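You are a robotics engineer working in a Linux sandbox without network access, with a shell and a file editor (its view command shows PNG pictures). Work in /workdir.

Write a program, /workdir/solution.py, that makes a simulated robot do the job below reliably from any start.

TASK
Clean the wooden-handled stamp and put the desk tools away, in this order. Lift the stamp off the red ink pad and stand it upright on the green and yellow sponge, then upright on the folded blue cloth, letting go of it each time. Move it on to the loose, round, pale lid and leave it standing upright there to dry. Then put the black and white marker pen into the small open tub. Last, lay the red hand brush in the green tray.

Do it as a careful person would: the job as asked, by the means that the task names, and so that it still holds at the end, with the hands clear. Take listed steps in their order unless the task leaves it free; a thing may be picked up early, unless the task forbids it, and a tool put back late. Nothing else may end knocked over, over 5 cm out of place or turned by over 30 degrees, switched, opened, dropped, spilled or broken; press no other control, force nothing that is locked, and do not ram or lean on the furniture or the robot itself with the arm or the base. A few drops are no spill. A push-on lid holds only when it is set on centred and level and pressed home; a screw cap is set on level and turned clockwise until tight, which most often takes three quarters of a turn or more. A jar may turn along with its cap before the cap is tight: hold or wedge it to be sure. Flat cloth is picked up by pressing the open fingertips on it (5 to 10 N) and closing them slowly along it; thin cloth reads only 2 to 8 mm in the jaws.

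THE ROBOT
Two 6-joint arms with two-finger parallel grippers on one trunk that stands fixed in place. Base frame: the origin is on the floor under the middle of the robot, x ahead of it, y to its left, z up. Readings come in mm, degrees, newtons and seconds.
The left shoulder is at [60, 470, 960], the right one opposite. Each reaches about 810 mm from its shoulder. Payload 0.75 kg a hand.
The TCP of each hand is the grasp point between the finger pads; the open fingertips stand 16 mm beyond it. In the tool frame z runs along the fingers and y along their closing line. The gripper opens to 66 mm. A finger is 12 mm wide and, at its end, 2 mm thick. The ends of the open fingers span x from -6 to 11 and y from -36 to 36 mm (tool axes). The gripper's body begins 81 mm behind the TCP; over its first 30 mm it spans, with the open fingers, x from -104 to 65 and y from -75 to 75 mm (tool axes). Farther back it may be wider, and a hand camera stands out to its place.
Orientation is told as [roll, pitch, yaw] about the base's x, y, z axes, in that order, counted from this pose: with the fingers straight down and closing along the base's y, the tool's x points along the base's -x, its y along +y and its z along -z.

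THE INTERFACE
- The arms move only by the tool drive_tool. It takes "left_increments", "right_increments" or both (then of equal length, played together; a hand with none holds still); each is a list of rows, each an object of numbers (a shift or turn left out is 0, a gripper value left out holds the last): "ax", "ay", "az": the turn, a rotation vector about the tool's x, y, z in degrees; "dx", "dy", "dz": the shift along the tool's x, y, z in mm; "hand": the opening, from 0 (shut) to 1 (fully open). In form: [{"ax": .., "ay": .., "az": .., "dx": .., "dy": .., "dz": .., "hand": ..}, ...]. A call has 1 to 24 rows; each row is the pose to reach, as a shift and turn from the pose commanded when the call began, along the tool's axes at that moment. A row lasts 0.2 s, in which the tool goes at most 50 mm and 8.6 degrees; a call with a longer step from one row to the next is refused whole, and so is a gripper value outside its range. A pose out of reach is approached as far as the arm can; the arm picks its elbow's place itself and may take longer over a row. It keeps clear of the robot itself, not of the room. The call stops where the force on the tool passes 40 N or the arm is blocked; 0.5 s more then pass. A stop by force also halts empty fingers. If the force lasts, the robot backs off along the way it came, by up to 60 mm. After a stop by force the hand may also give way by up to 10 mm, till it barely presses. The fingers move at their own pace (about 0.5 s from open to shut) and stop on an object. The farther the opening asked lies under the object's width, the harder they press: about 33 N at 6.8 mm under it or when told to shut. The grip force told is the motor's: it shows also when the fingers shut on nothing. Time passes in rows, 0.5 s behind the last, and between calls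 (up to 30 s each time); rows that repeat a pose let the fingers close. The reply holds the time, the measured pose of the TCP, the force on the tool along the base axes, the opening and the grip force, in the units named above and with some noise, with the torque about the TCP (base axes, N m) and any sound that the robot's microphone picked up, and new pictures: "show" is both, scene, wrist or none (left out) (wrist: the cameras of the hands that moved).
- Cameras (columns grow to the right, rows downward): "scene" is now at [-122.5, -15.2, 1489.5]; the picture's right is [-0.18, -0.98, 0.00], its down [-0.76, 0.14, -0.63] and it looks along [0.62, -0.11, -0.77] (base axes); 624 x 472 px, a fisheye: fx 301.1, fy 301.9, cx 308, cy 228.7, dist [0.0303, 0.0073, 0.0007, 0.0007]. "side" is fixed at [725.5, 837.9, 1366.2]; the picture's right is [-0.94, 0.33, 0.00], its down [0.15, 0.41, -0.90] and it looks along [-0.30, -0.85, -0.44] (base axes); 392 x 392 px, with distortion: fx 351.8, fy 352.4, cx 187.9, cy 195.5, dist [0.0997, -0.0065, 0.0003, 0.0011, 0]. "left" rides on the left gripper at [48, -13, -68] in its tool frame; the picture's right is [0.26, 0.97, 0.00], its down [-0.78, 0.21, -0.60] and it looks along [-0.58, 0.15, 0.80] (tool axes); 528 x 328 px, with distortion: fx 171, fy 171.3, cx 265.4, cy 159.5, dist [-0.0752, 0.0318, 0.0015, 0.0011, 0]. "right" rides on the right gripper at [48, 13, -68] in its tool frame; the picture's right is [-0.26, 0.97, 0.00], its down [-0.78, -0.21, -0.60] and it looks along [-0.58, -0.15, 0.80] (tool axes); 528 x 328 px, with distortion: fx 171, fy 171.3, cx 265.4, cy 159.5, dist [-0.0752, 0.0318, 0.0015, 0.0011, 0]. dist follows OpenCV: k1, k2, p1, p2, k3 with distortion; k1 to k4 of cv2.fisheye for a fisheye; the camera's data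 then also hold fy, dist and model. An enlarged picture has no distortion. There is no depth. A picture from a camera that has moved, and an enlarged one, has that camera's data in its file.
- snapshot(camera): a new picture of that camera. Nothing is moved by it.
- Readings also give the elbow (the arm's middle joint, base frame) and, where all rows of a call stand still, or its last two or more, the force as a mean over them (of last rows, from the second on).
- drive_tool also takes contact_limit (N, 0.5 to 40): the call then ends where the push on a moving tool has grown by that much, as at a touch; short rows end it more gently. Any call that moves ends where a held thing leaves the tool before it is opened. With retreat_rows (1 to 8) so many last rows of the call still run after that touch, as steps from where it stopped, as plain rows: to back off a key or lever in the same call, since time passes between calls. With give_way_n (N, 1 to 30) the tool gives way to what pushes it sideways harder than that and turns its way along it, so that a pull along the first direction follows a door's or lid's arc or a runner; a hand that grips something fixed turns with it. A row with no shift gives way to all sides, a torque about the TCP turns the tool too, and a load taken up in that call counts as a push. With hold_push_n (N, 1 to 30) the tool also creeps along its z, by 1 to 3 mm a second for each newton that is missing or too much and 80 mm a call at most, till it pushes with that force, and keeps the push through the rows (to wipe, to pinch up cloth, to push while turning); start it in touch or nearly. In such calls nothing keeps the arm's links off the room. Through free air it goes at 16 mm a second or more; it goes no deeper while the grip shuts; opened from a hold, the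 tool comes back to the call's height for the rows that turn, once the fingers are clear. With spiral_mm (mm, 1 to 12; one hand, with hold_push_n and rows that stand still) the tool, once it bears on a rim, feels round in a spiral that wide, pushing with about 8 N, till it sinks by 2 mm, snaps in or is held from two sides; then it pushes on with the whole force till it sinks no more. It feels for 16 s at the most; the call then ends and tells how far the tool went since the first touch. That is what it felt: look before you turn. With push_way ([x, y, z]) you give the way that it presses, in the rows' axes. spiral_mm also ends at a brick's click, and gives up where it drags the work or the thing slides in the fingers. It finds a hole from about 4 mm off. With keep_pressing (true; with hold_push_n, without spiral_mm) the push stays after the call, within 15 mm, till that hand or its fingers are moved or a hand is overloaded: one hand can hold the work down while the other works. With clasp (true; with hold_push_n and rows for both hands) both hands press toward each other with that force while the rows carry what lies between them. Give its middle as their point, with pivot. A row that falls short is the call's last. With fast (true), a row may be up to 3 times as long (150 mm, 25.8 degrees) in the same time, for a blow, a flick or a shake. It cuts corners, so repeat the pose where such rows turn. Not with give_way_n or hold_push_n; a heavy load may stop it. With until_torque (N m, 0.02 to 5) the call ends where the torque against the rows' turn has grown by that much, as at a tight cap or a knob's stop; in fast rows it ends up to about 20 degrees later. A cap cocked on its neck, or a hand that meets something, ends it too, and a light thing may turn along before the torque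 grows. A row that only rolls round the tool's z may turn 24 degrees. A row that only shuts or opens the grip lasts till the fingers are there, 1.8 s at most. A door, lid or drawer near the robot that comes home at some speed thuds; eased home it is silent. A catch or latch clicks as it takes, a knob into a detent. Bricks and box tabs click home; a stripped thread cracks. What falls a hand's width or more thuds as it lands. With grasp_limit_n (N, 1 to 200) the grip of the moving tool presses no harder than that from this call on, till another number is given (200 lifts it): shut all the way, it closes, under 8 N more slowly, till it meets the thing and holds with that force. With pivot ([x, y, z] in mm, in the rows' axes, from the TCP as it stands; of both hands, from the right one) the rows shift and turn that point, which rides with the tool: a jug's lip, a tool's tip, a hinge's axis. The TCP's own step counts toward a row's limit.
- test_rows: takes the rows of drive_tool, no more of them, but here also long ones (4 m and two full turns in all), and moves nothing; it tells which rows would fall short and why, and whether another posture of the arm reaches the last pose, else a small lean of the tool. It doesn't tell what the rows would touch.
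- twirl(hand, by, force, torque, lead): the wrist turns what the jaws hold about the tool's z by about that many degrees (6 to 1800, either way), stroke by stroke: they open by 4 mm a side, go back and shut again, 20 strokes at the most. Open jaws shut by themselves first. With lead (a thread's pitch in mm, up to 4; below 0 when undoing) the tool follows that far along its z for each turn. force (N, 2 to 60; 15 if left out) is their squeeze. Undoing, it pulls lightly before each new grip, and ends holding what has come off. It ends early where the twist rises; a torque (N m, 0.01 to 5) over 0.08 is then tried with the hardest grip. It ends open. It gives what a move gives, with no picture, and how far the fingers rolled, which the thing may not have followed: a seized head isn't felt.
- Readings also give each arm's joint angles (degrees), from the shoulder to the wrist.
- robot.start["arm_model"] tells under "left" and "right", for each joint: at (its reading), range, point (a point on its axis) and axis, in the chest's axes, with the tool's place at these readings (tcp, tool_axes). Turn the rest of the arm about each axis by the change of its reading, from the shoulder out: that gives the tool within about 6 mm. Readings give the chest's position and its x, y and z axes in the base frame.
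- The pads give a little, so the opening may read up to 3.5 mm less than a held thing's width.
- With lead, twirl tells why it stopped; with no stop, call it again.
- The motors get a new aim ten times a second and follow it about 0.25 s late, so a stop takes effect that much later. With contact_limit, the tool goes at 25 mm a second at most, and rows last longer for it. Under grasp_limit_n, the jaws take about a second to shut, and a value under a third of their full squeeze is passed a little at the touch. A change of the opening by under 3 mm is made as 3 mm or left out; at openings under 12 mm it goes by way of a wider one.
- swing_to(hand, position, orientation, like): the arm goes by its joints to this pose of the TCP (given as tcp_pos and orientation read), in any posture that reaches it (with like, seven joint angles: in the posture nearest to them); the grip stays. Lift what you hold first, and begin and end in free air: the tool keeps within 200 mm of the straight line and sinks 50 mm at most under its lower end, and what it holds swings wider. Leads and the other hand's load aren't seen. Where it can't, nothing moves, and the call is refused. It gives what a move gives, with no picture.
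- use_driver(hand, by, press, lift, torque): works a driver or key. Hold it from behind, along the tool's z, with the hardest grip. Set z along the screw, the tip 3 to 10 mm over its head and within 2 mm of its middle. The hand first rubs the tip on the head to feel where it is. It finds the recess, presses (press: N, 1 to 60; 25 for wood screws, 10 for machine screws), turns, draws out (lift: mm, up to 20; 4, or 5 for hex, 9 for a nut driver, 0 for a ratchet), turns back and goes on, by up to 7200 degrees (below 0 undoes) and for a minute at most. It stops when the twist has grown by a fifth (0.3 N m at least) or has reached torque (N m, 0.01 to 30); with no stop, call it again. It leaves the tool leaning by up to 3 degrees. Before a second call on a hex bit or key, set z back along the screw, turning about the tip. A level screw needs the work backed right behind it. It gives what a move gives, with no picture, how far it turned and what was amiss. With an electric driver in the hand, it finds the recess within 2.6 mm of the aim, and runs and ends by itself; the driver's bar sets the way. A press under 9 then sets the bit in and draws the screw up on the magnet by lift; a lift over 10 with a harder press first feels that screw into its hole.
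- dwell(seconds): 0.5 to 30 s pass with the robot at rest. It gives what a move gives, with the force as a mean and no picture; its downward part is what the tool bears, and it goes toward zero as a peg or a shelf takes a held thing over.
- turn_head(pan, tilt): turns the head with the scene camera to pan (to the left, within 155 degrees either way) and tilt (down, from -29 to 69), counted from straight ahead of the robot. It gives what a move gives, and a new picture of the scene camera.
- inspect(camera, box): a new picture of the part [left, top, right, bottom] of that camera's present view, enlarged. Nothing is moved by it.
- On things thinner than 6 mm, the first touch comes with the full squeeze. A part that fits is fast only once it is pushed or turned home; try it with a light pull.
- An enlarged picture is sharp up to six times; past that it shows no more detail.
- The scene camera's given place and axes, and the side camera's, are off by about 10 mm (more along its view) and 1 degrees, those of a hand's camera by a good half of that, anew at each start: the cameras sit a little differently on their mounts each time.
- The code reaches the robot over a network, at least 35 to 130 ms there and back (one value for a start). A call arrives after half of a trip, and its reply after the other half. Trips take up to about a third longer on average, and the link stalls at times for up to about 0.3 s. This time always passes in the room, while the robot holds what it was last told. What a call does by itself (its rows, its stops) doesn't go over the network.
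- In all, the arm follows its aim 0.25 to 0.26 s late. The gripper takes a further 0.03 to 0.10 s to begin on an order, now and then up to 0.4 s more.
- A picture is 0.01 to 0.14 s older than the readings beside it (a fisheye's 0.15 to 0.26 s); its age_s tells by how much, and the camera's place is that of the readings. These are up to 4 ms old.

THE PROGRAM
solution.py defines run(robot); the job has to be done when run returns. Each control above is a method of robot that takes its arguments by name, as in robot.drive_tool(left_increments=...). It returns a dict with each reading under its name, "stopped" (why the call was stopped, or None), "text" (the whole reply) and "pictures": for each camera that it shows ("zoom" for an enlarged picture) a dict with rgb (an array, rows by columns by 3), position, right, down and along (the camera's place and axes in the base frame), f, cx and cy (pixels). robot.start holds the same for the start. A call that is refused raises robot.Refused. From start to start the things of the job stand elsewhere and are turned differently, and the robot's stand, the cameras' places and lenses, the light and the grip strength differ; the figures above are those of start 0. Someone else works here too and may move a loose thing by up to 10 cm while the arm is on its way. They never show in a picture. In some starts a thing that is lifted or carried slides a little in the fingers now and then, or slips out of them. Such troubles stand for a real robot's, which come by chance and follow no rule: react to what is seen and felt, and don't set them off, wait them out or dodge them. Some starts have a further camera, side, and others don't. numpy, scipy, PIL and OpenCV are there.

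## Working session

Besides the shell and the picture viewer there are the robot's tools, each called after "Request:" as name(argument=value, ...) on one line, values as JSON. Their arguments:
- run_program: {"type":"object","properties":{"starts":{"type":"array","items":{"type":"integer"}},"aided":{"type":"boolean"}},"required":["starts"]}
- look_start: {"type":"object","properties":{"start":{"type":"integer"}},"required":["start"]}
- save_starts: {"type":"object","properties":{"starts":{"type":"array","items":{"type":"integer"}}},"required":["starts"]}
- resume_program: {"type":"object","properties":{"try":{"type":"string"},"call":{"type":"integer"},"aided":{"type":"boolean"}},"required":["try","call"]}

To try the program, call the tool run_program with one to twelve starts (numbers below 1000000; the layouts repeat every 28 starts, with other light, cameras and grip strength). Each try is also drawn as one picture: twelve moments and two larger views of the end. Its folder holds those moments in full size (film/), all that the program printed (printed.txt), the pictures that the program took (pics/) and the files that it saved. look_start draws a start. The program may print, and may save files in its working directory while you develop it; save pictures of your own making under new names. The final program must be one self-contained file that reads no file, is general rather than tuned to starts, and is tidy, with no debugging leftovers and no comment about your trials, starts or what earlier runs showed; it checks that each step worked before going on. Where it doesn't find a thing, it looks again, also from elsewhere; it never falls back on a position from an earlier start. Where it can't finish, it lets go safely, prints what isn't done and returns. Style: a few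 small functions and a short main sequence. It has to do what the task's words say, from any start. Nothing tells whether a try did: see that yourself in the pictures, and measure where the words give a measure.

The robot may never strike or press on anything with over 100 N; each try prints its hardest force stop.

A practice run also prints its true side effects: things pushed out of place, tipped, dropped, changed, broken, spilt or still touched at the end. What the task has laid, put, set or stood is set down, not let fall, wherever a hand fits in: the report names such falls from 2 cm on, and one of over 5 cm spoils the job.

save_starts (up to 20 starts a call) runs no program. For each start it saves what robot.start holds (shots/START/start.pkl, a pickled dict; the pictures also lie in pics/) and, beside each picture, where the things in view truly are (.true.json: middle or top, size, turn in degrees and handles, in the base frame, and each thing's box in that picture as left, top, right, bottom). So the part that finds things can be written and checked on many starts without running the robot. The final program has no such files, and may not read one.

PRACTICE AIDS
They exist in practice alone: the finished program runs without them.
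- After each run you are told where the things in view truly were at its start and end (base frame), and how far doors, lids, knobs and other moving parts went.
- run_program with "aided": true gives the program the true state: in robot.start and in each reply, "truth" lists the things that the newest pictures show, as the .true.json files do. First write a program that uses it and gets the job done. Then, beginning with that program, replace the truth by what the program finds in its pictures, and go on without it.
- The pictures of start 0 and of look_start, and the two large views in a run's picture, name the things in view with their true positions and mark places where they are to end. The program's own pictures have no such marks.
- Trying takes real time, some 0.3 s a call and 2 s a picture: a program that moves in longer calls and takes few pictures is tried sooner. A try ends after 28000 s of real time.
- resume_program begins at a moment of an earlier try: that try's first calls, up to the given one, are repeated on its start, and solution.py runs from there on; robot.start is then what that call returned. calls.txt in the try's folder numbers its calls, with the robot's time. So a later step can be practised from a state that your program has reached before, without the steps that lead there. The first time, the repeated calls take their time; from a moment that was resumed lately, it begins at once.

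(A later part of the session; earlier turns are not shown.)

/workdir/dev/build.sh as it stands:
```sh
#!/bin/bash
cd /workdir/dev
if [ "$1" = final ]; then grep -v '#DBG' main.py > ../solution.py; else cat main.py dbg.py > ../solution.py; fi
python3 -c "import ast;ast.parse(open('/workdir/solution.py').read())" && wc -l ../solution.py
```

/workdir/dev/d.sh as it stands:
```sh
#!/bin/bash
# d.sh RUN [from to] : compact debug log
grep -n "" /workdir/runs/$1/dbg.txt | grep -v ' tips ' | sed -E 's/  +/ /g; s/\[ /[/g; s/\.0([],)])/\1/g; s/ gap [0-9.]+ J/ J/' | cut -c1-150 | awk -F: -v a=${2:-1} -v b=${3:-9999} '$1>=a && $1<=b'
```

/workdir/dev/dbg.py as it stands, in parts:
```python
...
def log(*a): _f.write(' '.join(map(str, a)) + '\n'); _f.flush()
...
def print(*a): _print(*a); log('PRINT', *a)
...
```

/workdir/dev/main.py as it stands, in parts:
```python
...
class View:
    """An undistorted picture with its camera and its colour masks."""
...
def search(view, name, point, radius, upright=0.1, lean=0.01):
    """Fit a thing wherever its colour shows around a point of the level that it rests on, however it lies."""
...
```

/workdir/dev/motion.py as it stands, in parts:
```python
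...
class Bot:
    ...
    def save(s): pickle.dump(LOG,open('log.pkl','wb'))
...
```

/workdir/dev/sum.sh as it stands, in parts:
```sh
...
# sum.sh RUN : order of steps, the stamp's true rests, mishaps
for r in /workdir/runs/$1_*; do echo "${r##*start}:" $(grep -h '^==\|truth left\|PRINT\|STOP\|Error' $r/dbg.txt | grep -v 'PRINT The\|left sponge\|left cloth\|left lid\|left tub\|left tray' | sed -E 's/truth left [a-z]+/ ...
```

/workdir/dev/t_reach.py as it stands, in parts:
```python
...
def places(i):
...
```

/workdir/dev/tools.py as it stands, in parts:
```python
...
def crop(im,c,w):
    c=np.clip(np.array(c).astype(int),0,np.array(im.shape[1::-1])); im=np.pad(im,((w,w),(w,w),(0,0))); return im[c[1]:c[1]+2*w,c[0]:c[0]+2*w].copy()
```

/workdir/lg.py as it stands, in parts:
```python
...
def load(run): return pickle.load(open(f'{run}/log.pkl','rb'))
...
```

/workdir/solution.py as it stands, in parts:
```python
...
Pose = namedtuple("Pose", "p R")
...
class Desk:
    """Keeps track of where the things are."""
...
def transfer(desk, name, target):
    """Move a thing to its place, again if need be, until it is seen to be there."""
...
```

View /workdir/runs/039_start308/film.png

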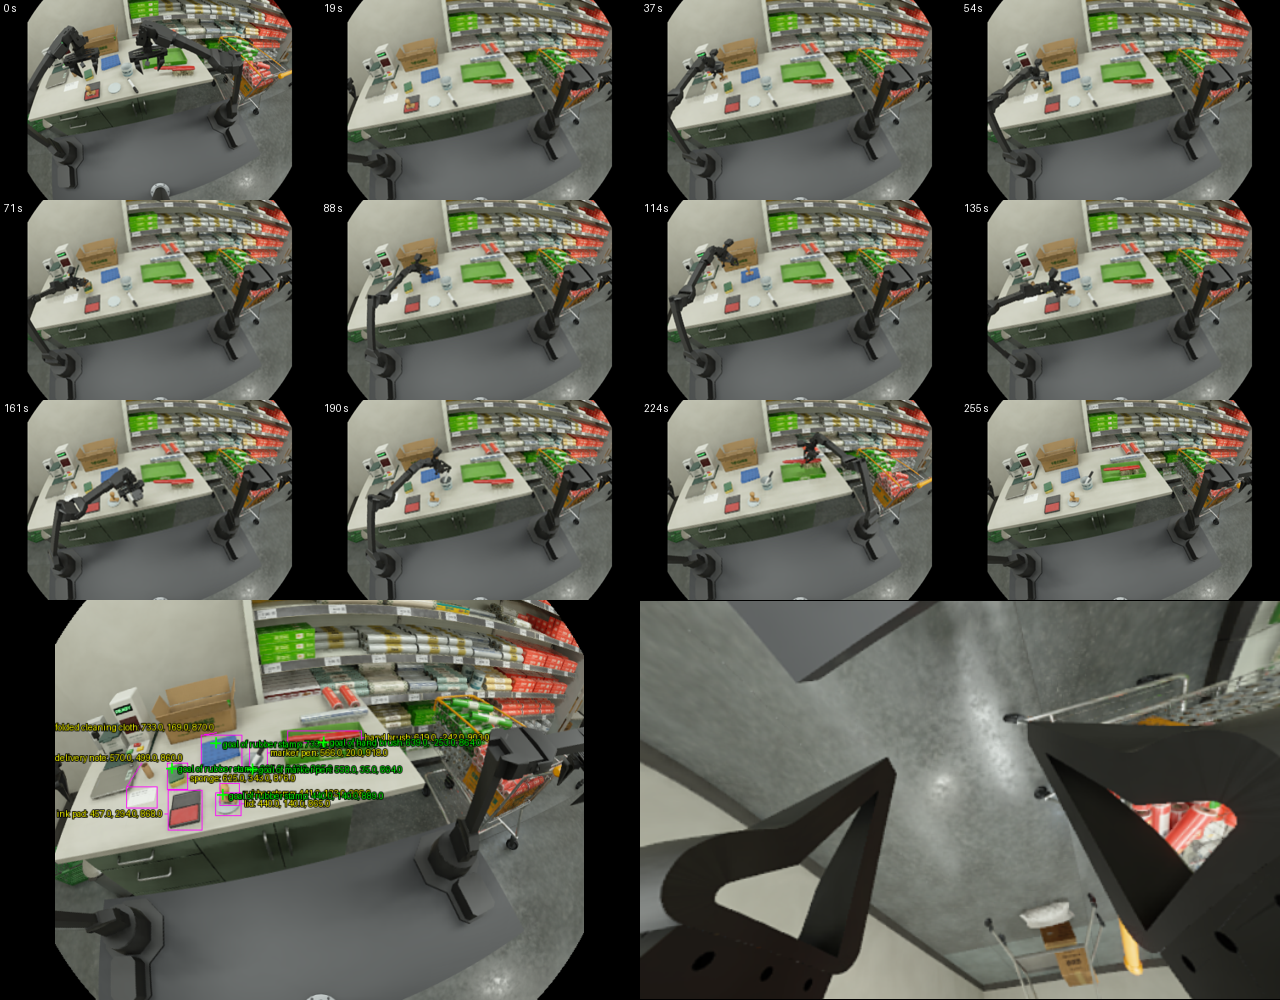

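```bash
cd /workdir; cat > dev/released.py <<'E'
# montage of the pictures taken right after each release
import sys, glob, os, re, numpy as np
from PIL import Image, ImageDraw
rows=[]
for d in sorted(glob.glob(f'runs/{sys.argv[1]}_start*')):
    ids=sorted(int(os.path.basename(f)[:3]) for f in glob.glob(d+'/pics/*_zoom.png'))
    groups=[]
    for i in ids:
        if groups and i==groups[-1][-1]+1: groups[-1].append(i)
        else: groups.append([i])
    groups=[g for g in groups if len(g)>=4 and g[0]>20]
    pics=[g[1] for g in groups[:-1]][:5]+groups[-1][-3:][::2]
    row=Image.new('RGB',(7*190,150))
    for k,i in enumerate(pics):
        im=Image.open(f'{d}/pics/{i:03d}_zoom.png').convert('RGB'); w,h=im.size
        c=0.28 if k<len(pics)-1 else 0.5
        im=im.crop((int(w*(.5-c)),int(h*(.46-c*.8)),int(w*(.5+c)),int(h*(.46+c*.8)))).resize((188,150))
        ImageDraw.Draw(im).text((2,2),f'{d[-3:]} #{i}',fill=(255,255,0)); row.paste(im,(k*190,0))
    rows.append(np.array(row))
Image.fromarray(np.vstack(rows)).save('m.png')
E
python3 dev/released.py 039
```

```text
(no output)
```

View /workdir/m.png

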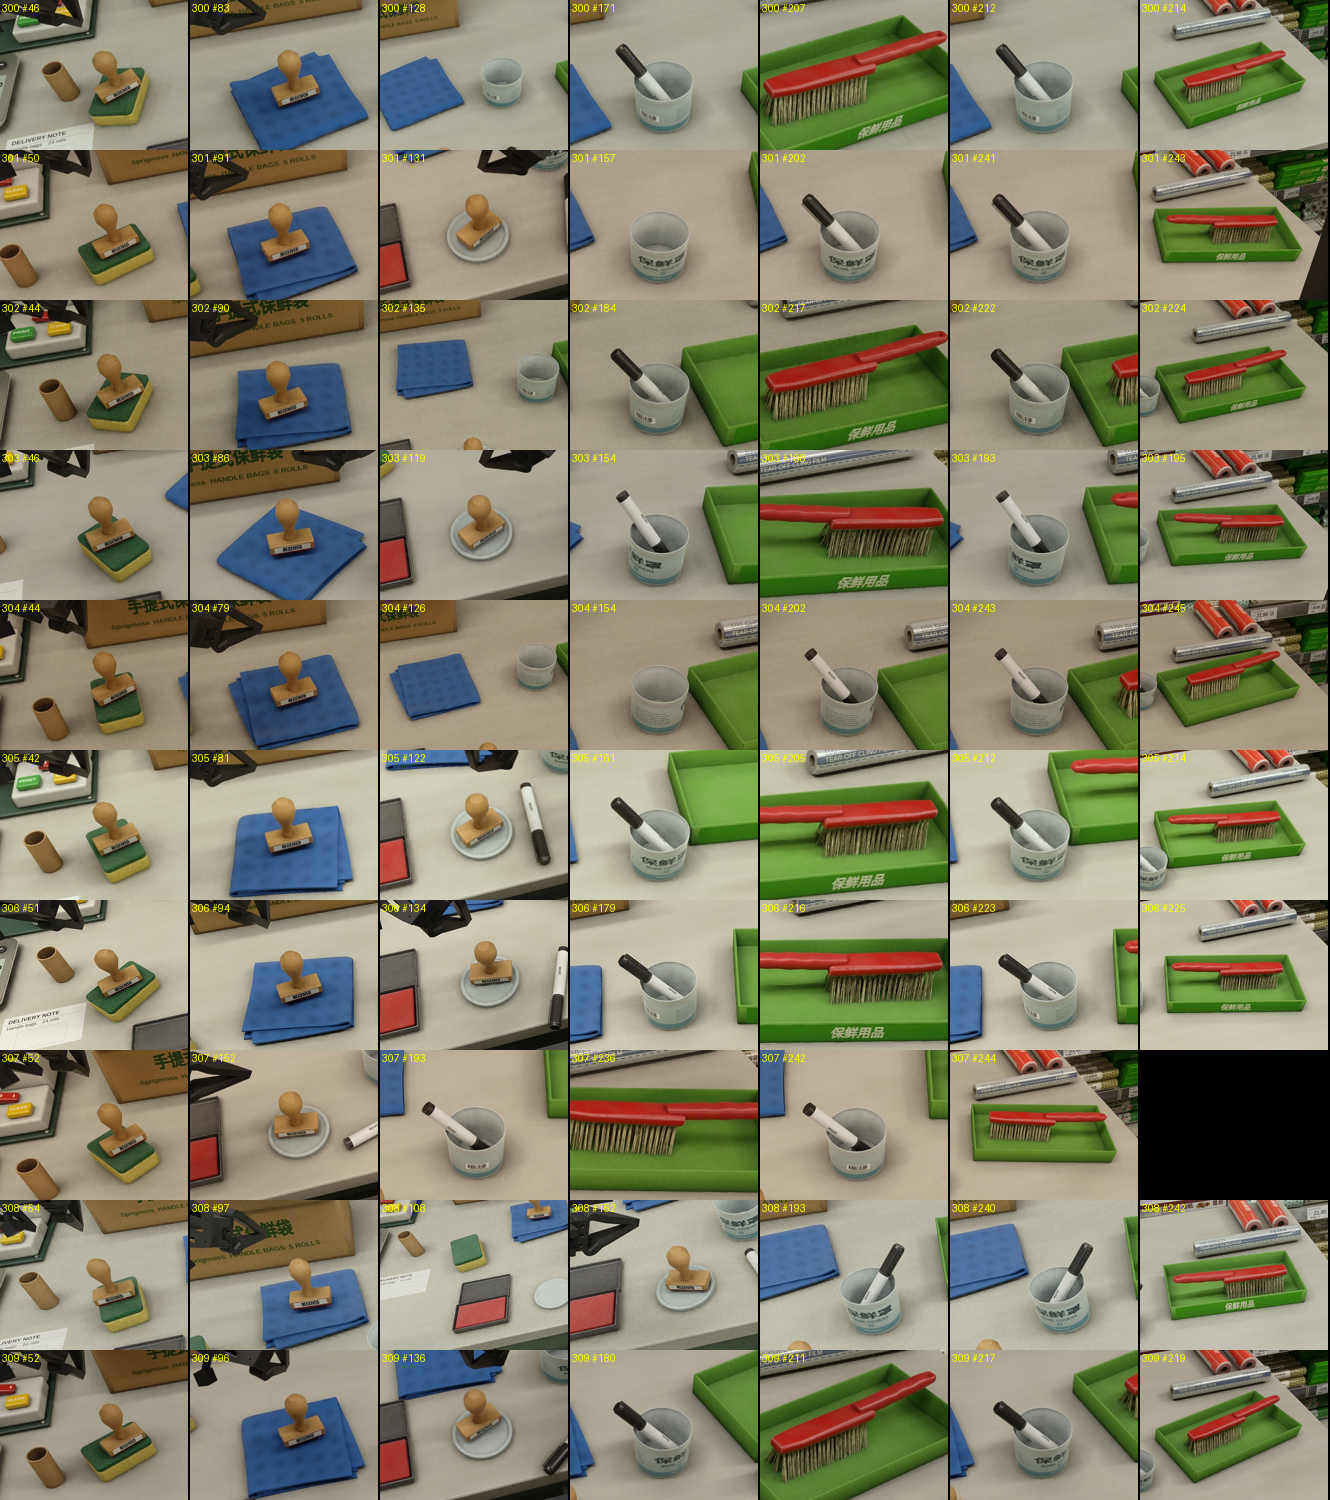

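```bash
cd /workdir; cat > dev/range.py <<'E'
import sys, glob, os, numpy as np
from PIL import Image, ImageDraw
rows=[]
for spec in sys.argv[1:]:
    d,a,b=spec.split(':'); d='runs/'+d
    ids=[i for i in sorted(int(os.path.basename(f)[:3]) for f in glob.glob(d+'/pics/*_zoom.png')) if int(a)<=i<=int(b)][:7]
    row=Image.new('RGB',(7*220,220))
    for k,i in enumerate(ids):
        im=Image.open(f'{d}/pics/{i:03d}_zoom.png').convert('RGB').resize((218,218))
        ImageDraw.Draw(im).text((2,2),f'{d[-3:]} #{i}',fill=(255,255,0)); row.paste(im,(k*220,0))
    rows.append(np.array(row))
Image.fromarray(np.vstack(rows)).save('m.png')
E
python3 dev/range.py 039_start307:85:112 039_start301:133:162 039_start304:128:160; for s in 301 304; do awk '{printf "%s:%s%s ", $1,$2,substr($4,1,1)}' runs/039_start$s/calls.txt | cut -c 950-1500; echo; done
```

```text
 105:141.4d 106:142.6d 107:144.0d 108:144.1i 109:144.2i 110:144.4i 111:144.6i 112:150.0d 113:151.4d 114:151.5i 115:153.4d 116:153.5i 117:155.0d 118:156.0d 119:159.0d 120:162.0d 121:165.2d 122:166.2d 123:167.4d 124:169.8d 125:171.1d 126:172.4d 127:173.7d 128:179.1d 129:183.9d 130:184.0i 131:184.2i 132:184.3i 133:184.5i 134:184.6i 135:184.8i 136:192.6d 137:193.8d 138:195.2d 139:195.3i 140:197.0d 141:197.1i 142:198.5d 143:199.7d 144:202.7d 145:205.7d 146:208.7d 147:211.7d 148:212.7d 149:213.9d 150:215.7d 151:217.1d 152:221.3d 153:222.6d 154:222.6i 

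5.9i 105:136.0i 106:136.1i 107:136.3i 108:142.0d 109:144.6d 110:145.9d 111:146.0i 112:147.7d 113:148.6d 114:148.7i 115:150.3d 116:151.3d 117:154.2d 118:157.2d 119:160.1d 120:161.1d 121:162.3d 122:164.3d 123:165.6d 124:166.8d 125:168.3d 126:173.8d 127:176.4d 128:176.4i 129:176.5i 130:176.7i 131:176.8i 132:176.9i 133:176.9i 134:184.8d 135:187.3d 136:188.7d 137:188.7i 138:190.4d 139:190.5i 140:191.7d 141:192.7d 142:195.6d 143:198.6d 144:201.6d 145:202.5d 146:203.7d 147:204.6d 148:205.6d 149:206.6d 150:208.3d 151:209.7d 152:213.0d 153:214.0d 154:214
```

View /workdir/m.png

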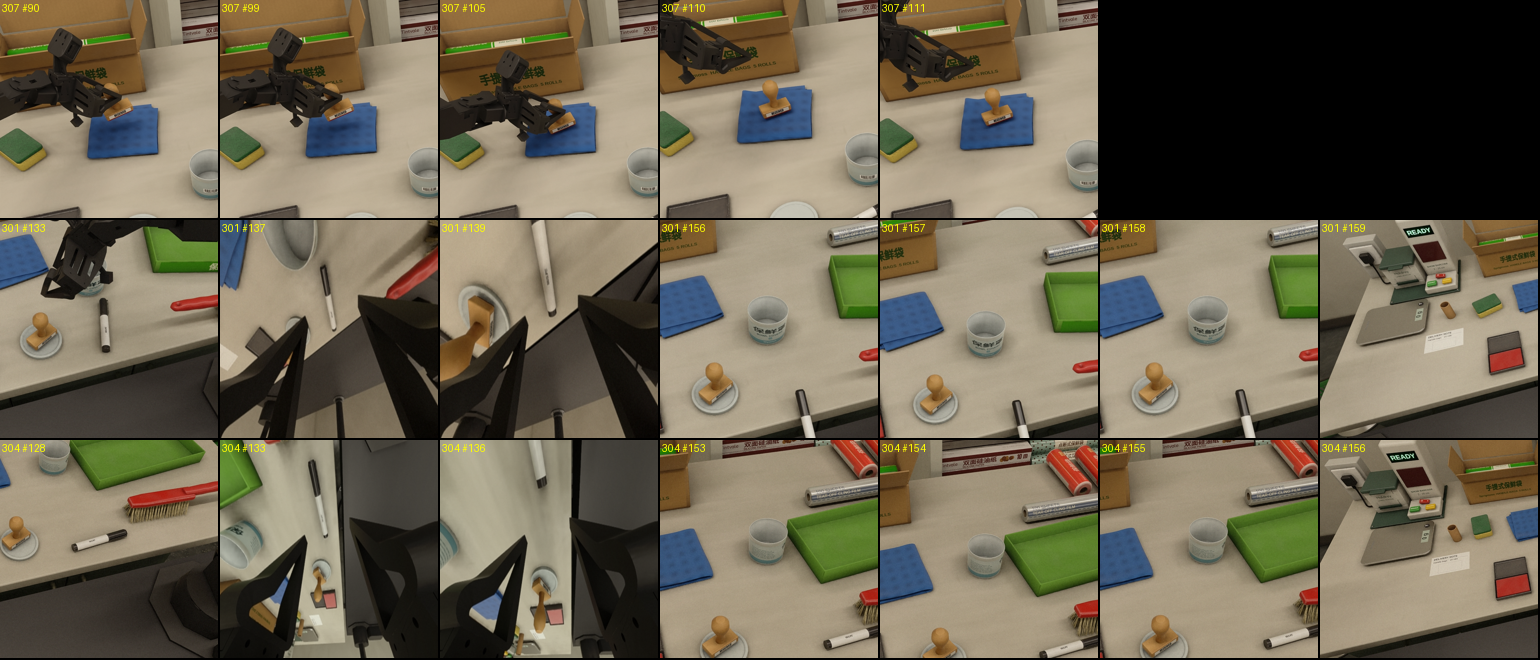

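```bash
cd /workdir; cp solution.py dev/final_v9.py; dev/build.sh; cat >> solution.py <<'E'

def _run(robot):
    desk = Desk(robot)
    desk.places["stamp"] = Pose(np.array([720., 170, 880]), np.eye(3)); desk.heights["stamp"] = 880
    desk.places["lid"] = Pose(np.array([440., 139, 860]), np.eye(3))
    log("J0", robot.start["left_joint angles"], robot.start["left_tcp_pos"], robot.start["left_orientation"])
    transfer(desk, "stamp", "lid")
E
```

```text
878 ../solution.py
```

Request:
resume_program(try="039_start308", call=80, aided=true)

```text
start 308: the program ran to its end; ended at 310 s after 203 calls; force stops 0; side effects: tub was pushed out of place; picture: runs/040_start308/film.png
truly, at the start (base frame, mm): rubber stamp middle [424.0, 299.0, 913.0], turned -90.0 degrees; sponge middle [625.0, 342.0, 876.0]; folded cleaning cloth middle [732.0, 168.0, 870.0], turned -83.0 degrees; lid middle [440.0, 139.0, 865.0], turned -90.0 degrees; marker pen middle [421.0, 17.0, 869.0], turned -161.0 degrees; tub top [557.0, 36.0, 864.0], turned -102.0 degrees; hand brush middle [459.0, -280.0, 899.0], turned -99.0 degrees; display tray top [639.0, -253.0, 864.0], turned -94.0 degrees; ink pad middle [460.0, 299.0, 868.0], turned -90.0 degrees; small bowl cover tub middle [557.0, 36.0, 894.0], turned -102.0 degrees
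truly, at the end (base frame, mm): rubber stamp middle [567.0, 60.0, 899.0], turned -101.0 degrees; sponge middle [625.0, 343.0, 876.0]; folded cleaning cloth middle [732.0, 168.0, 870.0], turned -84.0 degrees; lid middle [442.0, 143.0, 865.0], turned -89.0 degrees; marker pen middle [386.0, 9.0, 869.0], turned -150.0 degrees; tub top [479.0, 59.0, 864.0], turned -116.0 degrees; hand brush middle [459.0, -280.0, 899.0], turned -99.0 degrees; display tray top [639.0, -253.0, 864.0], turned -94.0 degrees; small bowl cover tub middle [479.0, 59.0, 894.0], turned -116.0 degrees; ink pad middle [457.0, 294.0, 868.0], turned -89.0 degrees; front carton flap middle [844.0, 255.0, 1007.0], turned to 128.0 degrees (shut 0.0, open 150.0); display tray middle [639.0, -253.0, 880.0], turned -94.0 degrees; right carton flap middle [955.0, 81.0, 1010.0], turned to 112.0 degrees (shut 0.0, open 150.0); handle bag roll middle [929.0, 257.0, 935.0], turned -90.0 degrees; empty label core middle [680.0, 479.0, 891.0], turned -90.0 degrees
truly, parts that move: top bench drawer slides from 0 (shut) to 400 (open) mm: 0 at the start, 0 to 0 on the way, 0 at the end; front carton flap turns from 0 (shut) to 150 (open) degrees: 128 at the start, 128 to 128 on the way, 128 at the end; clear key slides from 0 (shut) to 4 (open) mm: -0 at the start, -0 to -0 on the way, -0 at the end; left carton flap turns from 0 (shut) to 150 (open) degrees: 108 at the start, 108 to 108 on the way, 108 at the end; right carton flap turns from 0 (shut) to 150 (open) degrees: 112 at the start, 112 to 112 on the way, 112 at the end; back carton flap turns from 0 (shut) to 150 (open) degrees: 102 at the start, 102 to 102 on the way, 102 at the end
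```

```bash
cd /workdir; cp dev/final_v9.py solution.py; dev/d.sh 040_start308 1 42
```

```text
3:J0 [16.6, 31.4, 0, 61.2, 36.5, 38, -43.3] [671.6, 212, 1065.1] [-2, -58, -39.8]
4: fit#4 lid 0.94 ([419, 124, 860], 0) ([440, 139, 865], -90, 0)
5: fit#5 stamp 0.54 ([686, 148, 880], 93) ([726, 164, 919], -91, 0)
6: options [(155, 'l', 0), (91, 'l', 1), (54, 'l', 2), (34, 'l', 3), (616, 'r', 0), (488, 'r', 1), (421, 'r', 2), (359, 'r', 3)]
7:== stamp lid left
8: options [(155, 'l', 0), (91, 'l', 1), (54, 'l', 2), (34, 'l', 3)]
9: m#6 go<approach l t=101 [619 219 1045] e [-0.6 3.3 28.1] [-1 -2 0] F [-23 9 -8] J [20 34 49 13 68 -27]
11: fit#7 hand:stamp 0.82 ([736, 151, 876], 92) [49.4 3.4 -3.7] ([726, 164, 919], -91, 0)
12: m#8 go<approach l t=103 [708 176 963] e [-1.3 -5.7 -0.8] [0 0 0] F [-20 6 2] J [19 46 55 46 30 -56]
14: fit#9 hand:stamp 0.46 ([735, 165, 883], 87) [-9.2 16.1 7. ] ([726, 164, 919], -91, 0)
15: fit#9 hand:search:stamp 1.06 ([735, 165, 883], 87) [-9.2 16.1 7. ] ([726, 164, 919], -91, 0)
16: grip 66 gap 65.8
17: m#11 go<pick l t=105 [716 184 962] e [0.4 -0.6 3.7] [0 -1 0] F [-3 1 4] J [18 47 55 48 29 -57]
18: m#12 go<pick l t=106 [716 186 957] e [-0. 0.8 -1.8] [0 0 0] F [-16 4 2] J [18 47 55 47 29 -56]
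19: m#13 go<pick l t=107 [728 178 946] e [0.8 3.5 -3.6] [0 0 0] F [-24 7 2] J [18 52 48 44 30 -52]
20: m#14 go<pick l t=108 [734 166 943] e [-1.3 -0.8 -0.6] [-1 -2 0] F [-24 9 3] J [19 54 45 46 29 -54]
21: grip 0 gap 26.2
22: truth grasped stamp ([727, 163, 920], -92, 1)
23: m#16 rise<pick l t=111 [722 170 991] e [1.6 -2.5 -34.4] [1 2 0] F [7 -3 -7] J [19 49 46 39 34 -46]
24: m#17 rise<pick l t=112 [713 172 1031] e [-0.9 -0.6 5.7] [0 -1 0] F [24 -8 -1] J [19 45 46 36 36 -42]
25: truth lifted stamp ([706, 172, 1006], -91, 2)
26: m#18 go<line_up l t=114 [468 143 1031] e [-0. 1. 6.2] [0 -1 0] F [15 -6 -2] J [30 5 111 82 23 -95]
27: m#19 go<line_up l t=116 [466 144 994] e [-2.1 1.3 15.6] [-1 -2 0] F [2 -1 6] J [30 8 115 102 23 -116]
28: m#20 go<line_up l t=117 [464 142 974] e [-3.7 -0.1 -4.3] [0 1 -1] F [-13 5 2] J [30 11 115 100 24 -114]
29: m#21 go<line_up l t=118 [467 141 977] e [-0.7 -0.9 -1.3] [0 0 -1] F [-10 6 0] J [30 11 114 100 24 -114]
30: fit#22 lid 0.60 ([599, 31, 860], 3) ([440, 139, 865], -90, 0)
31: fit#22 held:stamp 0.44 ([442, 128, 913], 72) [23.9 4.2 -0. ] [-0. -0. 0.] ([459, 139, 958], -107, 3)
32: reconciled [19.2 2.9 4.9]
33: m#23 rise<line_up l t=119 [468 141 979] e [1.3 -0.1 -14.4] [1 2 0] F [0 -1 -8] J [30 11 113 93 24 -106]
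34: m#24 go<line_up l t=120 [455 141 997] e [6.7 1.6 3.8] [0 -1 0] F [14 -7 -3] J [32 7 116 98 22 -111]
35: m#25 go<line_up l t=121 [449 139 992] e [0.2 -0.4 18.2] [-1 -2 0] F [0 2 4] J [32 7 118 108 22 -121]
36: m#26 go<line_up l t=122 [447 138 973] e [-1.2 -1.5 -0.7] [0 0 0] F [-1 -2 5] J [32 9 118 107 22 -121]
37: fit#27 lid 0.57 ([598, 31, 860], 1) ([440, 139, 865], -90, 0)
38: fit#27 held:stamp 0.41 ([420, 123, 913], 75) [2. 0.1 -0. ] [-0. -0. 2.] ([440, 135, 954], -107, 4)
39: reconciled [1.7 -0. 0.4]
40: truth hover stamp ([440, 135, 954], -107, 4)
41: m#28 go<put l t=123 [446 140 949] e [-1.1 0.9 -0.7] [0 0 0] F [1 -2 6] J [32 11 120 118 24 -131]
42: m#29 put<transfer l t=126 [446 139 927] e [0. 0. 0.] [0 0 0] F [1 -3 10] J [32 15 122 127 27 -142]
```

```bash
cd /workdir; dev/d.sh 040_start308 43 400 | grep -v ' m#\|grip' | head -50
```

```text
44: truth down stamp ([439, 136, 910], -107, 2)
45: dz -1.1
46: fit#31 lid 0.61 ([599, 31, 860], 3) ([440, 139, 865], -90, 0)
51: truth left stamp ([438, 135, 908], -107, 0)
52: truth left lid ([440, 140, 865], -90, 0)
53: fit#36 lid 0.70 ([599, 30, 860], 3) ([440, 140, 865], -90, 0)
54: fit#37 stamp 0.88 ([417, 122, 869], 73) ([438, 135, 908], -107, 0)
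55: offset [-176.7 101.2]
56: fit#38 lid 0.67 ([598, 30, 860], 2) ([440, 140, 865], -90, 0)
57: fit#39 stamp 0.91 ([417, 122, 869], 71) ([438, 135, 908], -107, 0)
58: options [(132, 'l', 0), (68, 'l', 1), (40, 'l', 2), (23, 'l', 3), (290, 'r', 0), (161, 'r', 1), (99, 'r', 2), (48, 'r', 3)]
59:== stamp lid left
60: options [(132, 'l', 0), (68, 'l', 1), (40, 'l', 2), (23, 'l', 3)]
63: fit#41 hand:stamp 0.86 ([441, 126, 870], 76) [24.3 3.6 1.1] ([438, 135, 908], -107, 0)
67: fit#44 hand:stamp 0.71 ([444, 142, 869], 73) [-1.1 18. -1.2] ([438, 135, 908], -107, 0)
74: truth grasped stamp ([440, 136, 908], -106, 1)
77: truth lifted stamp ([439, 140, 997], -106, 3)
81: fit#56 lid 0.81 ([418, 127, 860], -1) ([440, 142, 865], -90, 0)
82: fit#56 held:stamp 0.23 ([585, 37, 915], 73) [-14.7 6.3 -0. ] [0. 0. -5.] ([623, 47, 949], -102, 2)
83: reconciled [-10.9 6.6 -3.2]
89: fit#62 lid 0.78 ([418, 127, 860], 4) ([440, 142, 865], -90, 0)
90: fit#62 held:stamp 0.39 ([600, 32, 913], 70) [1.3 2.4 -0. ] [0. 0. -3.] ([633, 41, 950], -102, 2)
91: reconciled [0.9 2.4 0.3]
92: truth hover stamp ([633, 41, 950], -102, 2)
96: truth down stamp ([633, 37, 906], -102, 1)
97: dz -0.5
98: fit#66 lid 0.84 ([418, 127, 860], 4) ([440, 142, 865], -90, 0)
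103: truth left stamp ([632, 37, 899], -102, 0)
104: truth left lid ([440, 142, 865], -90, 0)
105: fit#71 lid 0.85 ([418, 126, 860], 1) ([440, 142, 865], -90, 0)
106: fit#72 stamp 0.79 ([589, 26, 869], 80) ([632, 37, 899], -102, 0)
107: offset [170.1 -102.2]
108: fit#73 lid 0.75 ([419, 126, 860], 4) ([440, 142, 865], -90, 0)
109: fit#74 stamp 0.73 ([590, 26, 869], 79) ([632, 37, 899], -102, 0)
110: options [(123, 'l', 0), (60, 'l', 1), (38, 'l', 2), (97, 'l', 3), (311, 'r', 0), (182, 'r', 1), (113, 'r', 2), (53, 'r', 3)]
111:== stamp lid left
112: options [(123, 'l', 0), (60, 'l', 1), (38, 'l', 2), (97, 'l', 3)]
115: fit#76 hand:stamp 0.86 ([634, 27, 862], 81) [44.8 1.4 -7.1] ([632, 37, 899], -102, 0)
119: fit#79 hand:stamp 0.86 ([634, 38, 866], 78) [-2.9 12.2 4.7] ([632, 37, 899], -102, 0)
126: truth grasped stamp ([631, 36, 900], -102, 2)
129: truth lifted stamp ([610, 52, 999], -102, 3)
133: fit#91 lid 0.61 ([560, 44, 860], 0) ([440, 142, 865], -90, 0)
134: fit#91 held:stamp 0.34 ([427, 121, 912], 77) [12. -5.3 -0. ] [-0. -0. 2.] ([456, 135, 945], -106, 2)
135: reconciled [10.1 -5.8 2. ]
141: fit#97 lid 0.59 ([560, 44, 860], 3) ([440, 142, 865], -90, 0)
142: fit#97 held:stamp 0.37 ([418, 124, 915], 77) [0.9 -0.4 -0. ] [-0. -0. 0.] ([448, 138, 946], -106, 3)
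143: reconciled [0.7 -0.4 0.1]
144: truth hover stamp ([448, 138, 946], -106, 3)
148: truth down stamp ([450, 138, 908], -106, 1)
149: dz 7.0
```

```bash
cd /workdir; cat > solution.py <<'E'
def run(robot):
    print(robot.start["text"][:900])
E
```

```text
(no output)
```

Request:
resume_program(try="039_start308", call=85)

```text
start 308: the program ran to its end; ended at 100 s after 0 calls; force stops 0; side effects: none; picture: runs/041_start308/film.png
truly, at the start (base frame, mm): rubber stamp middle [424.0, 299.0, 913.0], turned -90.0 degrees; sponge middle [625.0, 342.0, 876.0]; folded cleaning cloth middle [732.0, 168.0, 870.0], turned -83.0 degrees; lid middle [440.0, 139.0, 865.0], turned -90.0 degrees; marker pen middle [421.0, 17.0, 869.0], turned -161.0 degrees; tub top [557.0, 36.0, 864.0], turned -102.0 degrees; hand brush middle [459.0, -280.0, 899.0], turned -99.0 degrees; display tray top [639.0, -253.0, 864.0], turned -94.0 degrees; ink pad middle [460.0, 299.0, 868.0], turned -90.0 degrees; small bowl cover tub middle [557.0, 36.0, 894.0], turned -102.0 degrees
truly, at the end (base frame, mm): rubber stamp middle [726.0, 164.0, 919.0], turned -91.0 degrees; sponge middle [625.0, 343.0, 876.0]; folded cleaning cloth middle [733.0, 167.0, 870.0], turned -84.0 degrees; lid middle [440.0, 139.0, 865.0], turned -90.0 degrees; marker pen middle [421.0, 17.0, 869.0], turned -161.0 degrees; tub top [557.0, 36.0, 864.0], turned -102.0 degrees; hand brush middle [459.0, -280.0, 899.0], turned -99.0 degrees; display tray top [639.0, -253.0, 864.0], turned -94.0 degrees; front carton flap middle [844.0, 255.0, 1007.0], turned to 128.0 degrees (shut 0.0, open 150.0); right carton flap middle [955.0, 81.0, 1010.0], turned to 112.0 degrees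 (shut 0.0, open 150.0); small bowl cover tub middle [557.0, 36.0, 894.0], turned -102.0 degrees; open carton middle [955.0, 255.0, 916.0], turned -90.0 degrees; handle bag roll middle [981.0, 255.0, 935.0], turned -90.0 degrees; left carton flap middle [955.0, 426.0, 1011.0], turned to 108.0 degrees (shut 0.0, open 150.0); empty label core middle [680.0, 479.0, 891.0], turned -90.0 degrees; back carton flap middle [1050.0, 255.0, 1016.0], turned to 102.0 degrees (shut 0.0, open 150.0)
truly, parts that move: front carton flap turns from 0 (shut) to 150 (open) degrees: 128 at the start, 128 to 128 on the way, 128 at the end; right carton flap turns from 0 (shut) to 150 (open) degrees: 112 at the start, 112 to 112 on the way, 112 at the end; left carton flap turns from 0 (shut) to 150 (open) degrees: 108 at the start, 108 to 108 on the way, 108 at the end; back carton flap turns from 0 (shut) to 150 (open) degrees: 102 at the start, 102 to 102 on the way, 102 at the end
time: 100.4
left_tcp_pos: [710.6, 204.3, 1096.0]
left_orientation: [42.3, -36.1, -93.5]
left_ft_force: [-12.6, 3.9, -2.4]
left_wrist_torque: [-0.26, -0.24, 0.08]
left_finger_gap: 65.8
left_gripper_force: 0.0
left_joint angles: [18.1, 51.8, 0.0, 15.3, 16.6, 62.1, -61.8]
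left_elbow: [319.1, 384.9, 1099.0]
left hand out of reach, approached as far as the arm can: row 8 (row 8: the arm is stretched; short by 7.0 mm and 5.0 degrees)
right_tcp_pos: [11.8, -726.3, 1150.5]
right_orientation: [0.5, 2.1, -100.0]
right_ft_force: [-1.2, -1.3, -0.2]
right_wrist_torque: [0.0, -0.02, 0.0]
right_finger_gap: 66.0
right_gripper_force: 0.0
right_joint angles: [-101.0, -14.8, 0.0, 88.4, 0.5, 108.6, -0.9]
right_elbow: [64.0, -450.9, 1265.1]
left joints allow a turn about the tool's z of: [110.0, -230.0]
chest position: [0.0, -0.1, 960.0]
chest axes: [[1.0, 0.0, 0.0], [0.0, 1.0, 0.0], [0.0, 0.0, 1.0]]
head pa
```

Request:
resume_program(try="039_start308", call=88)

```text
start 308: the program ran to its end; ended at 103 s after 0 calls; force stops 0; side effects: none; picture: runs/042_start308/film.png
truly, at the start (base frame, mm): rubber stamp middle [424.0, 299.0, 913.0], turned -90.0 degrees; sponge middle [625.0, 342.0, 876.0]; folded cleaning cloth middle [732.0, 168.0, 870.0], turned -83.0 degrees; lid middle [440.0, 139.0, 865.0], turned -90.0 degrees; marker pen middle [421.0, 17.0, 869.0], turned -161.0 degrees; tub top [557.0, 36.0, 864.0], turned -102.0 degrees; hand brush middle [459.0, -280.0, 899.0], turned -99.0 degrees; display tray top [639.0, -253.0, 864.0], turned -94.0 degrees; ink pad middle [460.0, 299.0, 868.0], turned -90.0 degrees; small bowl cover tub middle [557.0, 36.0, 894.0], turned -102.0 degrees
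truly, at the end (base frame, mm): rubber stamp middle [726.0, 164.0, 919.0], turned -91.0 degrees; sponge middle [625.0, 343.0, 876.0]; folded cleaning cloth middle [733.0, 167.0, 870.0], turned -84.0 degrees; lid middle [440.0, 139.0, 865.0], turned -90.0 degrees; marker pen middle [421.0, 17.0, 869.0], turned -161.0 degrees; tub top [557.0, 36.0, 864.0], turned -102.0 degrees; hand brush middle [459.0, -280.0, 899.0], turned -99.0 degrees; display tray top [639.0, -253.0, 864.0], turned -94.0 degrees; front carton flap middle [844.0, 255.0, 1007.0], turned to 128.0 degrees (shut 0.0, open 150.0); handle bag roll middle [929.0, 257.0, 935.0], turned -90.0 degrees; right carton flap middle [955.0, 81.0, 1010.0], turned to 112.0 degrees (shut 0.0, open 150.0); small bowl cover tub middle [557.0, 36.0, 894.0], turned -102.0 degrees; open carton middle [955.0, 255.0, 916.0], turned -90.0 degrees; handle bag roll middle [981.0, 255.0, 935.0], turned -90.0 degrees; empty label core middle [680.0, 479.0, 891.0], turned -90.0 degrees; left carton flap middle [955.0, 426.0, 1011.0], turned to 108.0 degrees (shut 0.0, open 150.0)
truly, parts that move: front carton flap turns from 0 (shut) to 150 (open) degrees: 128 at the start, 128 to 128 on the way, 128 at the end; right carton flap turns from 0 (shut) to 150 (open) degrees: 112 at the start, 112 to 112 on the way, 112 at the end; left carton flap turns from 0 (shut) to 150 (open) degrees: 108 at the start, 108 to 108 on the way, 108 at the end
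time: 102.7
left_tcp_pos: [711.8, 204.0, 1087.4]
left_orientation: [42.8, -34.1, -94.9]
left_ft_force: [-11.8, 4.0, -3.9]
left_wrist_torque: [-0.16, -0.17, 0.03]
left_finger_gap: 65.8
left_gripper_force: 0.0
left_joint angles: [18.3, 51.4, 0.0, 17.5, 16.1, 60.9, -64.2]
left_elbow: [318.1, 384.9, 1101.0]
left hand out of reach, approached as far as the arm can: row 1 (row 1: the arm is stretched; short by 7.0 mm and 5.0 degrees)
right_tcp_pos: [11.8, -726.3, 1150.5]
right_orientation: [0.5, 2.1, -100.0]
right_ft_force: [-1.2, -1.2, -0.2]
right_wrist_torque: [0.0, -0.03, 0.0]
right_finger_gap: 66.0
right_gripper_force: 0.0
right_joint angles: [-101.0, -14.9, 0.0, 88.4, 0.5, 108.6, -0.9]
right_elbow: [64.0, -450.9, 1265.1]
left joints allow a turn about the tool's z of: [110.0, -240.0]
chest position: [-0.1, -0.1, 960.0]
chest axes: [[1.0, 0.0, 0.0001], [0.0, 1.0, 0.0], [-0.0001, 0.0, 1.0]]
```

```bash
cd /workdir; cp dev/final_v9.py solution.py; wc -l solution.py
```

```text
816 solution.py
```

```bash
cd /workdir; cat runs/039_start308/pics/099_zoom.json | head -c 600; echo; cat > dev/t308.py <<'E'
import sys, json, numpy as np
sys.path.insert(0,'/workdir')
from PIL import Image
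import importlib.util
spec=importlib.util.spec_from_file_location('S', sys.argv[1] if len(sys.argv)>1 else '/workdir/solution.py'); S=importlib.util.module_from_spec(spec); spec.loader.exec_module(S)
np.set_printoptions(suppress=True, precision=2)
def pic(d,i):
    j=json.load(open(f'{d}/pics/{i:03d}_zoom.json')); p={k:(np.array(v) if isinstance(v,list) else v) for k,v in j.items()}
    p['rgb']=np.array(Image.open(f'{d}/pics/{i:03d}_zoom.png').convert('RGB')); return p
d='/workdir/runs/039_start308'
for i in (97,99):
    v=S.View(pic(d,i))
    for post in (['up'],['all']):
        keep=S.FALLEN
        if post==['up']: S.FALLEN={}
        sc,p=S.search(v,'stamp',np.array([690,150,880.]),200)
        S.FALLEN=keep
        print(i,post,round(sc,2),p.p,p.R[:,2])
E
python3 dev/t308.py; python3 dev/range.py 039_start308:96:112
```

```text
{"position": [-123.2, -22.3, 1490.5], "right": [-0.2576, -0.9662, 0.0], "down": [-0.7404, 0.1974, -0.6426], "along": [0.6209, -0.1655, -0.7662], "f": 1135.5, "cx": 798.9, "cy": 548.0, "age_s": 0.16}
97 ['up'] 0.52 [685.65 147.53 880.  ] [0. 0. 1.]
97 ['all'] 0.52 [685.65 147.53 880.  ] [0. 0. 1.]
99 ['up'] 0.43 [686.24 147.62 880.  ] [0. 0. 1.]
99 ['all'] 0.52 [813.78 177.35 896.64] [-0.97 -0.24 -0.01]
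```

View /workdir/runs/039_start308/pics/099_zoom.png

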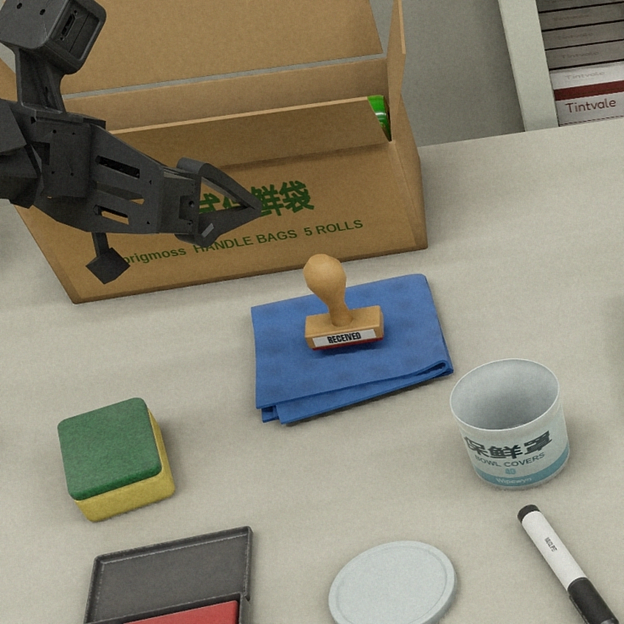

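```bash
cd /workdir; for r in runs/0[23]*; do [ -f $r/dbg.txt ] && grep -H ' fit#[0-9]* stamp ' $r/dbg.txt | awk '$4<0.6' | sed -E 's/runs\///; s/\/dbg.txt: */ /; s/\.0([],)])/\1/g'; done | cut -c1-120 | tail -50; ls runs | wc -l; cat runs/0[23]*/dbg.txt | grep -c ' fit#[0-9]* stamp '
```

```text
020_start64 fit#7 stamp 0.58 ([423, 306, 874], 79) ([424, 296, 913], -90, 0)
033_start196 fit#112 stamp 0.51 ([706, 166, 880], 92) ([733, 166, 919], -88, 0)
033_start196 fit#114 stamp 0.54 ([705, 166, 880], 93) ([733, 166, 919], -88, 0)
033_start199 fit#10 stamp 0.55 ([293, 108, 874], 90) ([274, 105, 913], -90, 0)
033_start204 fit#11 stamp 0.57 ([420, 292, 874], 89) ([424, 296, 913], -90, 0)
034_start199 fit#10 stamp 0.53 ([293, 108, 874], 90) ([274, 105, 913], -90, 0)
034_start204 fit#11 stamp 0.57 ([420, 292, 874], 90) ([424, 296, 913], -90, 0)
173
480
```

```bash
cd /workdir; grep -H ' fit#[0-9]* stamp ' runs/*/dbg.txt | grep -E ', (7|8|9|10)[0-9]\.?[0-9]*\)$' | sed -E 's/runs\///; s/\/dbg.txt: */ /; s/\.0([],)])/\1/g' | cut -c1-110 | head -40; ls runs | grep 101; ls dev
```

```text
015_start20 fit#36 stamp 0.42 ([482, 267, 874], 27) ([302, 117, 886], -81, 78)
015_start20 fit#39 stamp 0.41 ([482, 268, 874], 24) ([302, 117, 886], -81, 78)
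015_start20 fit#66 stamp 0.21 ([318, 110, 907], -81) ([302, 117, 886], -81, 78)
015_start20 fit#68 stamp 0.21 ([318, 110, 907], -81) ([302, 117, 886], -81, 78)
015_start20 fit#72 stamp 0.24 ([346, 141, 907], -76) ([302, 117, 886], -81, 78)
015_start20 fit#76 stamp 0.17 ([326, 53, 892], 51) ([302, 117, 886], -81, 78)
015_start20 fit#80 stamp 0.00 None ([302, 117, 886], -81, 78)
015_start20 fit#83 stamp 0.21 ([329, 113, 889], -82) ([302, 117, 886], -81, 78)
015_start20 fit#87 stamp 0.46 ([346, 133, 889], -79) ([302, 117, 886], -81, 78)
015_start20 fit#89 stamp 0.25 ([329, 112, 889], -82) ([302, 117, 886], -81, 78)
015_start20 fit#90 stamp 0.22 ([329, 113, 889], -82) ([302, 117, 886], -81, 78)
015_start20 fit#94 stamp 0.50 ([346, 133, 889], -78) ([302, 117, 886], -81, 78)
015_start24 fit#37 stamp 0.80 ([451, 74, 889], -45) ([432, 45, 876], -46, 89)
015_start24 fit#40 stamp 0.80 ([450, 74, 889], -45) ([432, 45, 876], -46, 89)
015_start25 fit#37 stamp 0.41 ([422, 166, 889], -126) ([358, 181, 878], -124, 96)
015_start25 fit#41 stamp 0.64 ([389, 157, 889], -123) ([358, 181, 878], -124, 96)
015_start25 fit#43 stamp 0.44 ([422, 166, 889], -125) ([358, 181, 878], -124, 96)
015_start26 fit#38 stamp 0.42 ([486, 353, 874], 31) ([401, 308, 883], 54, 107)
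015_start26 fit#41 stamp 0.43 ([486, 352, 874], 32) ([401, 308, 883], 54, 107)
015_start26 fit#56 stamp 0.42 ([486, 353, 874], 32) ([401, 308, 883], 54, 107)
015_start26 fit#59 stamp 0.41 ([486, 353, 874], 32) ([401, 308, 883], 54, 107)
015_start26 fit#70 stamp 0.42 ([485, 352, 874], 32) ([401, 308, 883], 54, 107)
015_start26 fit#73 stamp 0.44 ([486, 352, 874], 31) ([401, 308, 883], 54, 107)
015_start26 fit#135 stamp 0.28 ([406, 255, 892], 28) ([385, 302, 883], 31, 107)
015_start28 fit#39 stamp 0.35 ([666, 454, 874], 28) ([390, 129, 16], 89, 89)
015_start28 fit#43 stamp -0.02 ([662, 423, 889], 143) ([390, 129, 16], 89, 89)
015_start28 fit#47 stamp 0.00 None ([390, 129, 16], 89, 89)
015_start28 fit#51 stamp 0.07 ([379, -756, 874], 78) ([390, 129, 16], 89, 89)
015_start28 fit#54 stamp 0.34 ([666, 454, 874], 32) ([390, 129, 16], 89, 89)
015_start28 fit#58 stamp -0.05 ([661, 422, 889], 145) ([390, 129, 16], 89, 89)
015_start28 fit#62 stamp 0.00 None ([390, 129, 16], 89, 89)
015_start28 fit#66 stamp 0.04 ([406, -757, 874], 79) ([390, 129, 16], 89, 89)
015_start28 fit#69 stamp 0.33 ([666, 454, 874], 28) ([390, 129, 16], 89, 89)
015_start28 fit#73 stamp -0.05 ([673, 456, 874], 34) ([390, 129, 16], 89, 89)
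015_start28 fit#77 stamp 0.00 None ([390, 129, 16], 89, 89)
015_start28 fit#81 stamp 0.11 ([381, -756, 889], -67) ([390, 129, 16], 89, 89)
015_start28 fit#84 stamp 0.34 ([666, 454, 874], 32) ([390, 129, 16], 89, 89)
015_start28 fit#88 stamp -0.10 None ([390, 129, 16], 89, 89)
015_start28 fit#92 stamp 0.00 None ([390, 129, 16], 89, 89)
015_start28 fit#96 stamp 0.17 ([382, -756, 889], -68) ([390, 129, 16], 89, 89)
023_start101
024_start101
025_start101
026_start101
027_start101
028_start101
029_start101
032_start101
bandstat.py
bandstat2.py
base.py
brushstat.py
build.sh
closestat.py
col.py
d.sh
dbg.py
e1.py
e2.py
err.py
exp.sh
final_v6.py
final_v9.py
fits.py
head.py
held.pkl
heldstat.py
heldstat2.py
main.py
main_v1.py
main_v2.py
main_v3.py
main_v4.py
main_v5.py
main_v6.py
main_v7.py
main_v8.py
main_v9.py
margins.py
motion.py
pen.pkl
pen3.pkl
penstat.py
penstat2.py
penstat3.py
penstat4.py
penstat5.py
penstat6.py
range.py
released.py
stats.py
sum.sh
t101.py
t308.py
t_close.py
t_col.py
t_decoy.py
t_fall.py
t_fall2.py
t_fall3.py
t_fall4.py
t_fall5.py
t_fall6.py
t_fing.py
t_fit.py
t_held.py
t_held2.py
t_opt.py
t_pen.py
t_pg.py
t_plan.py
t_reach.py
t_shape.py
t_survey.py
t_x.py
tools.py
vis.py
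vis0.py
vis1.py
x1.py
x2.py
x3.py
```

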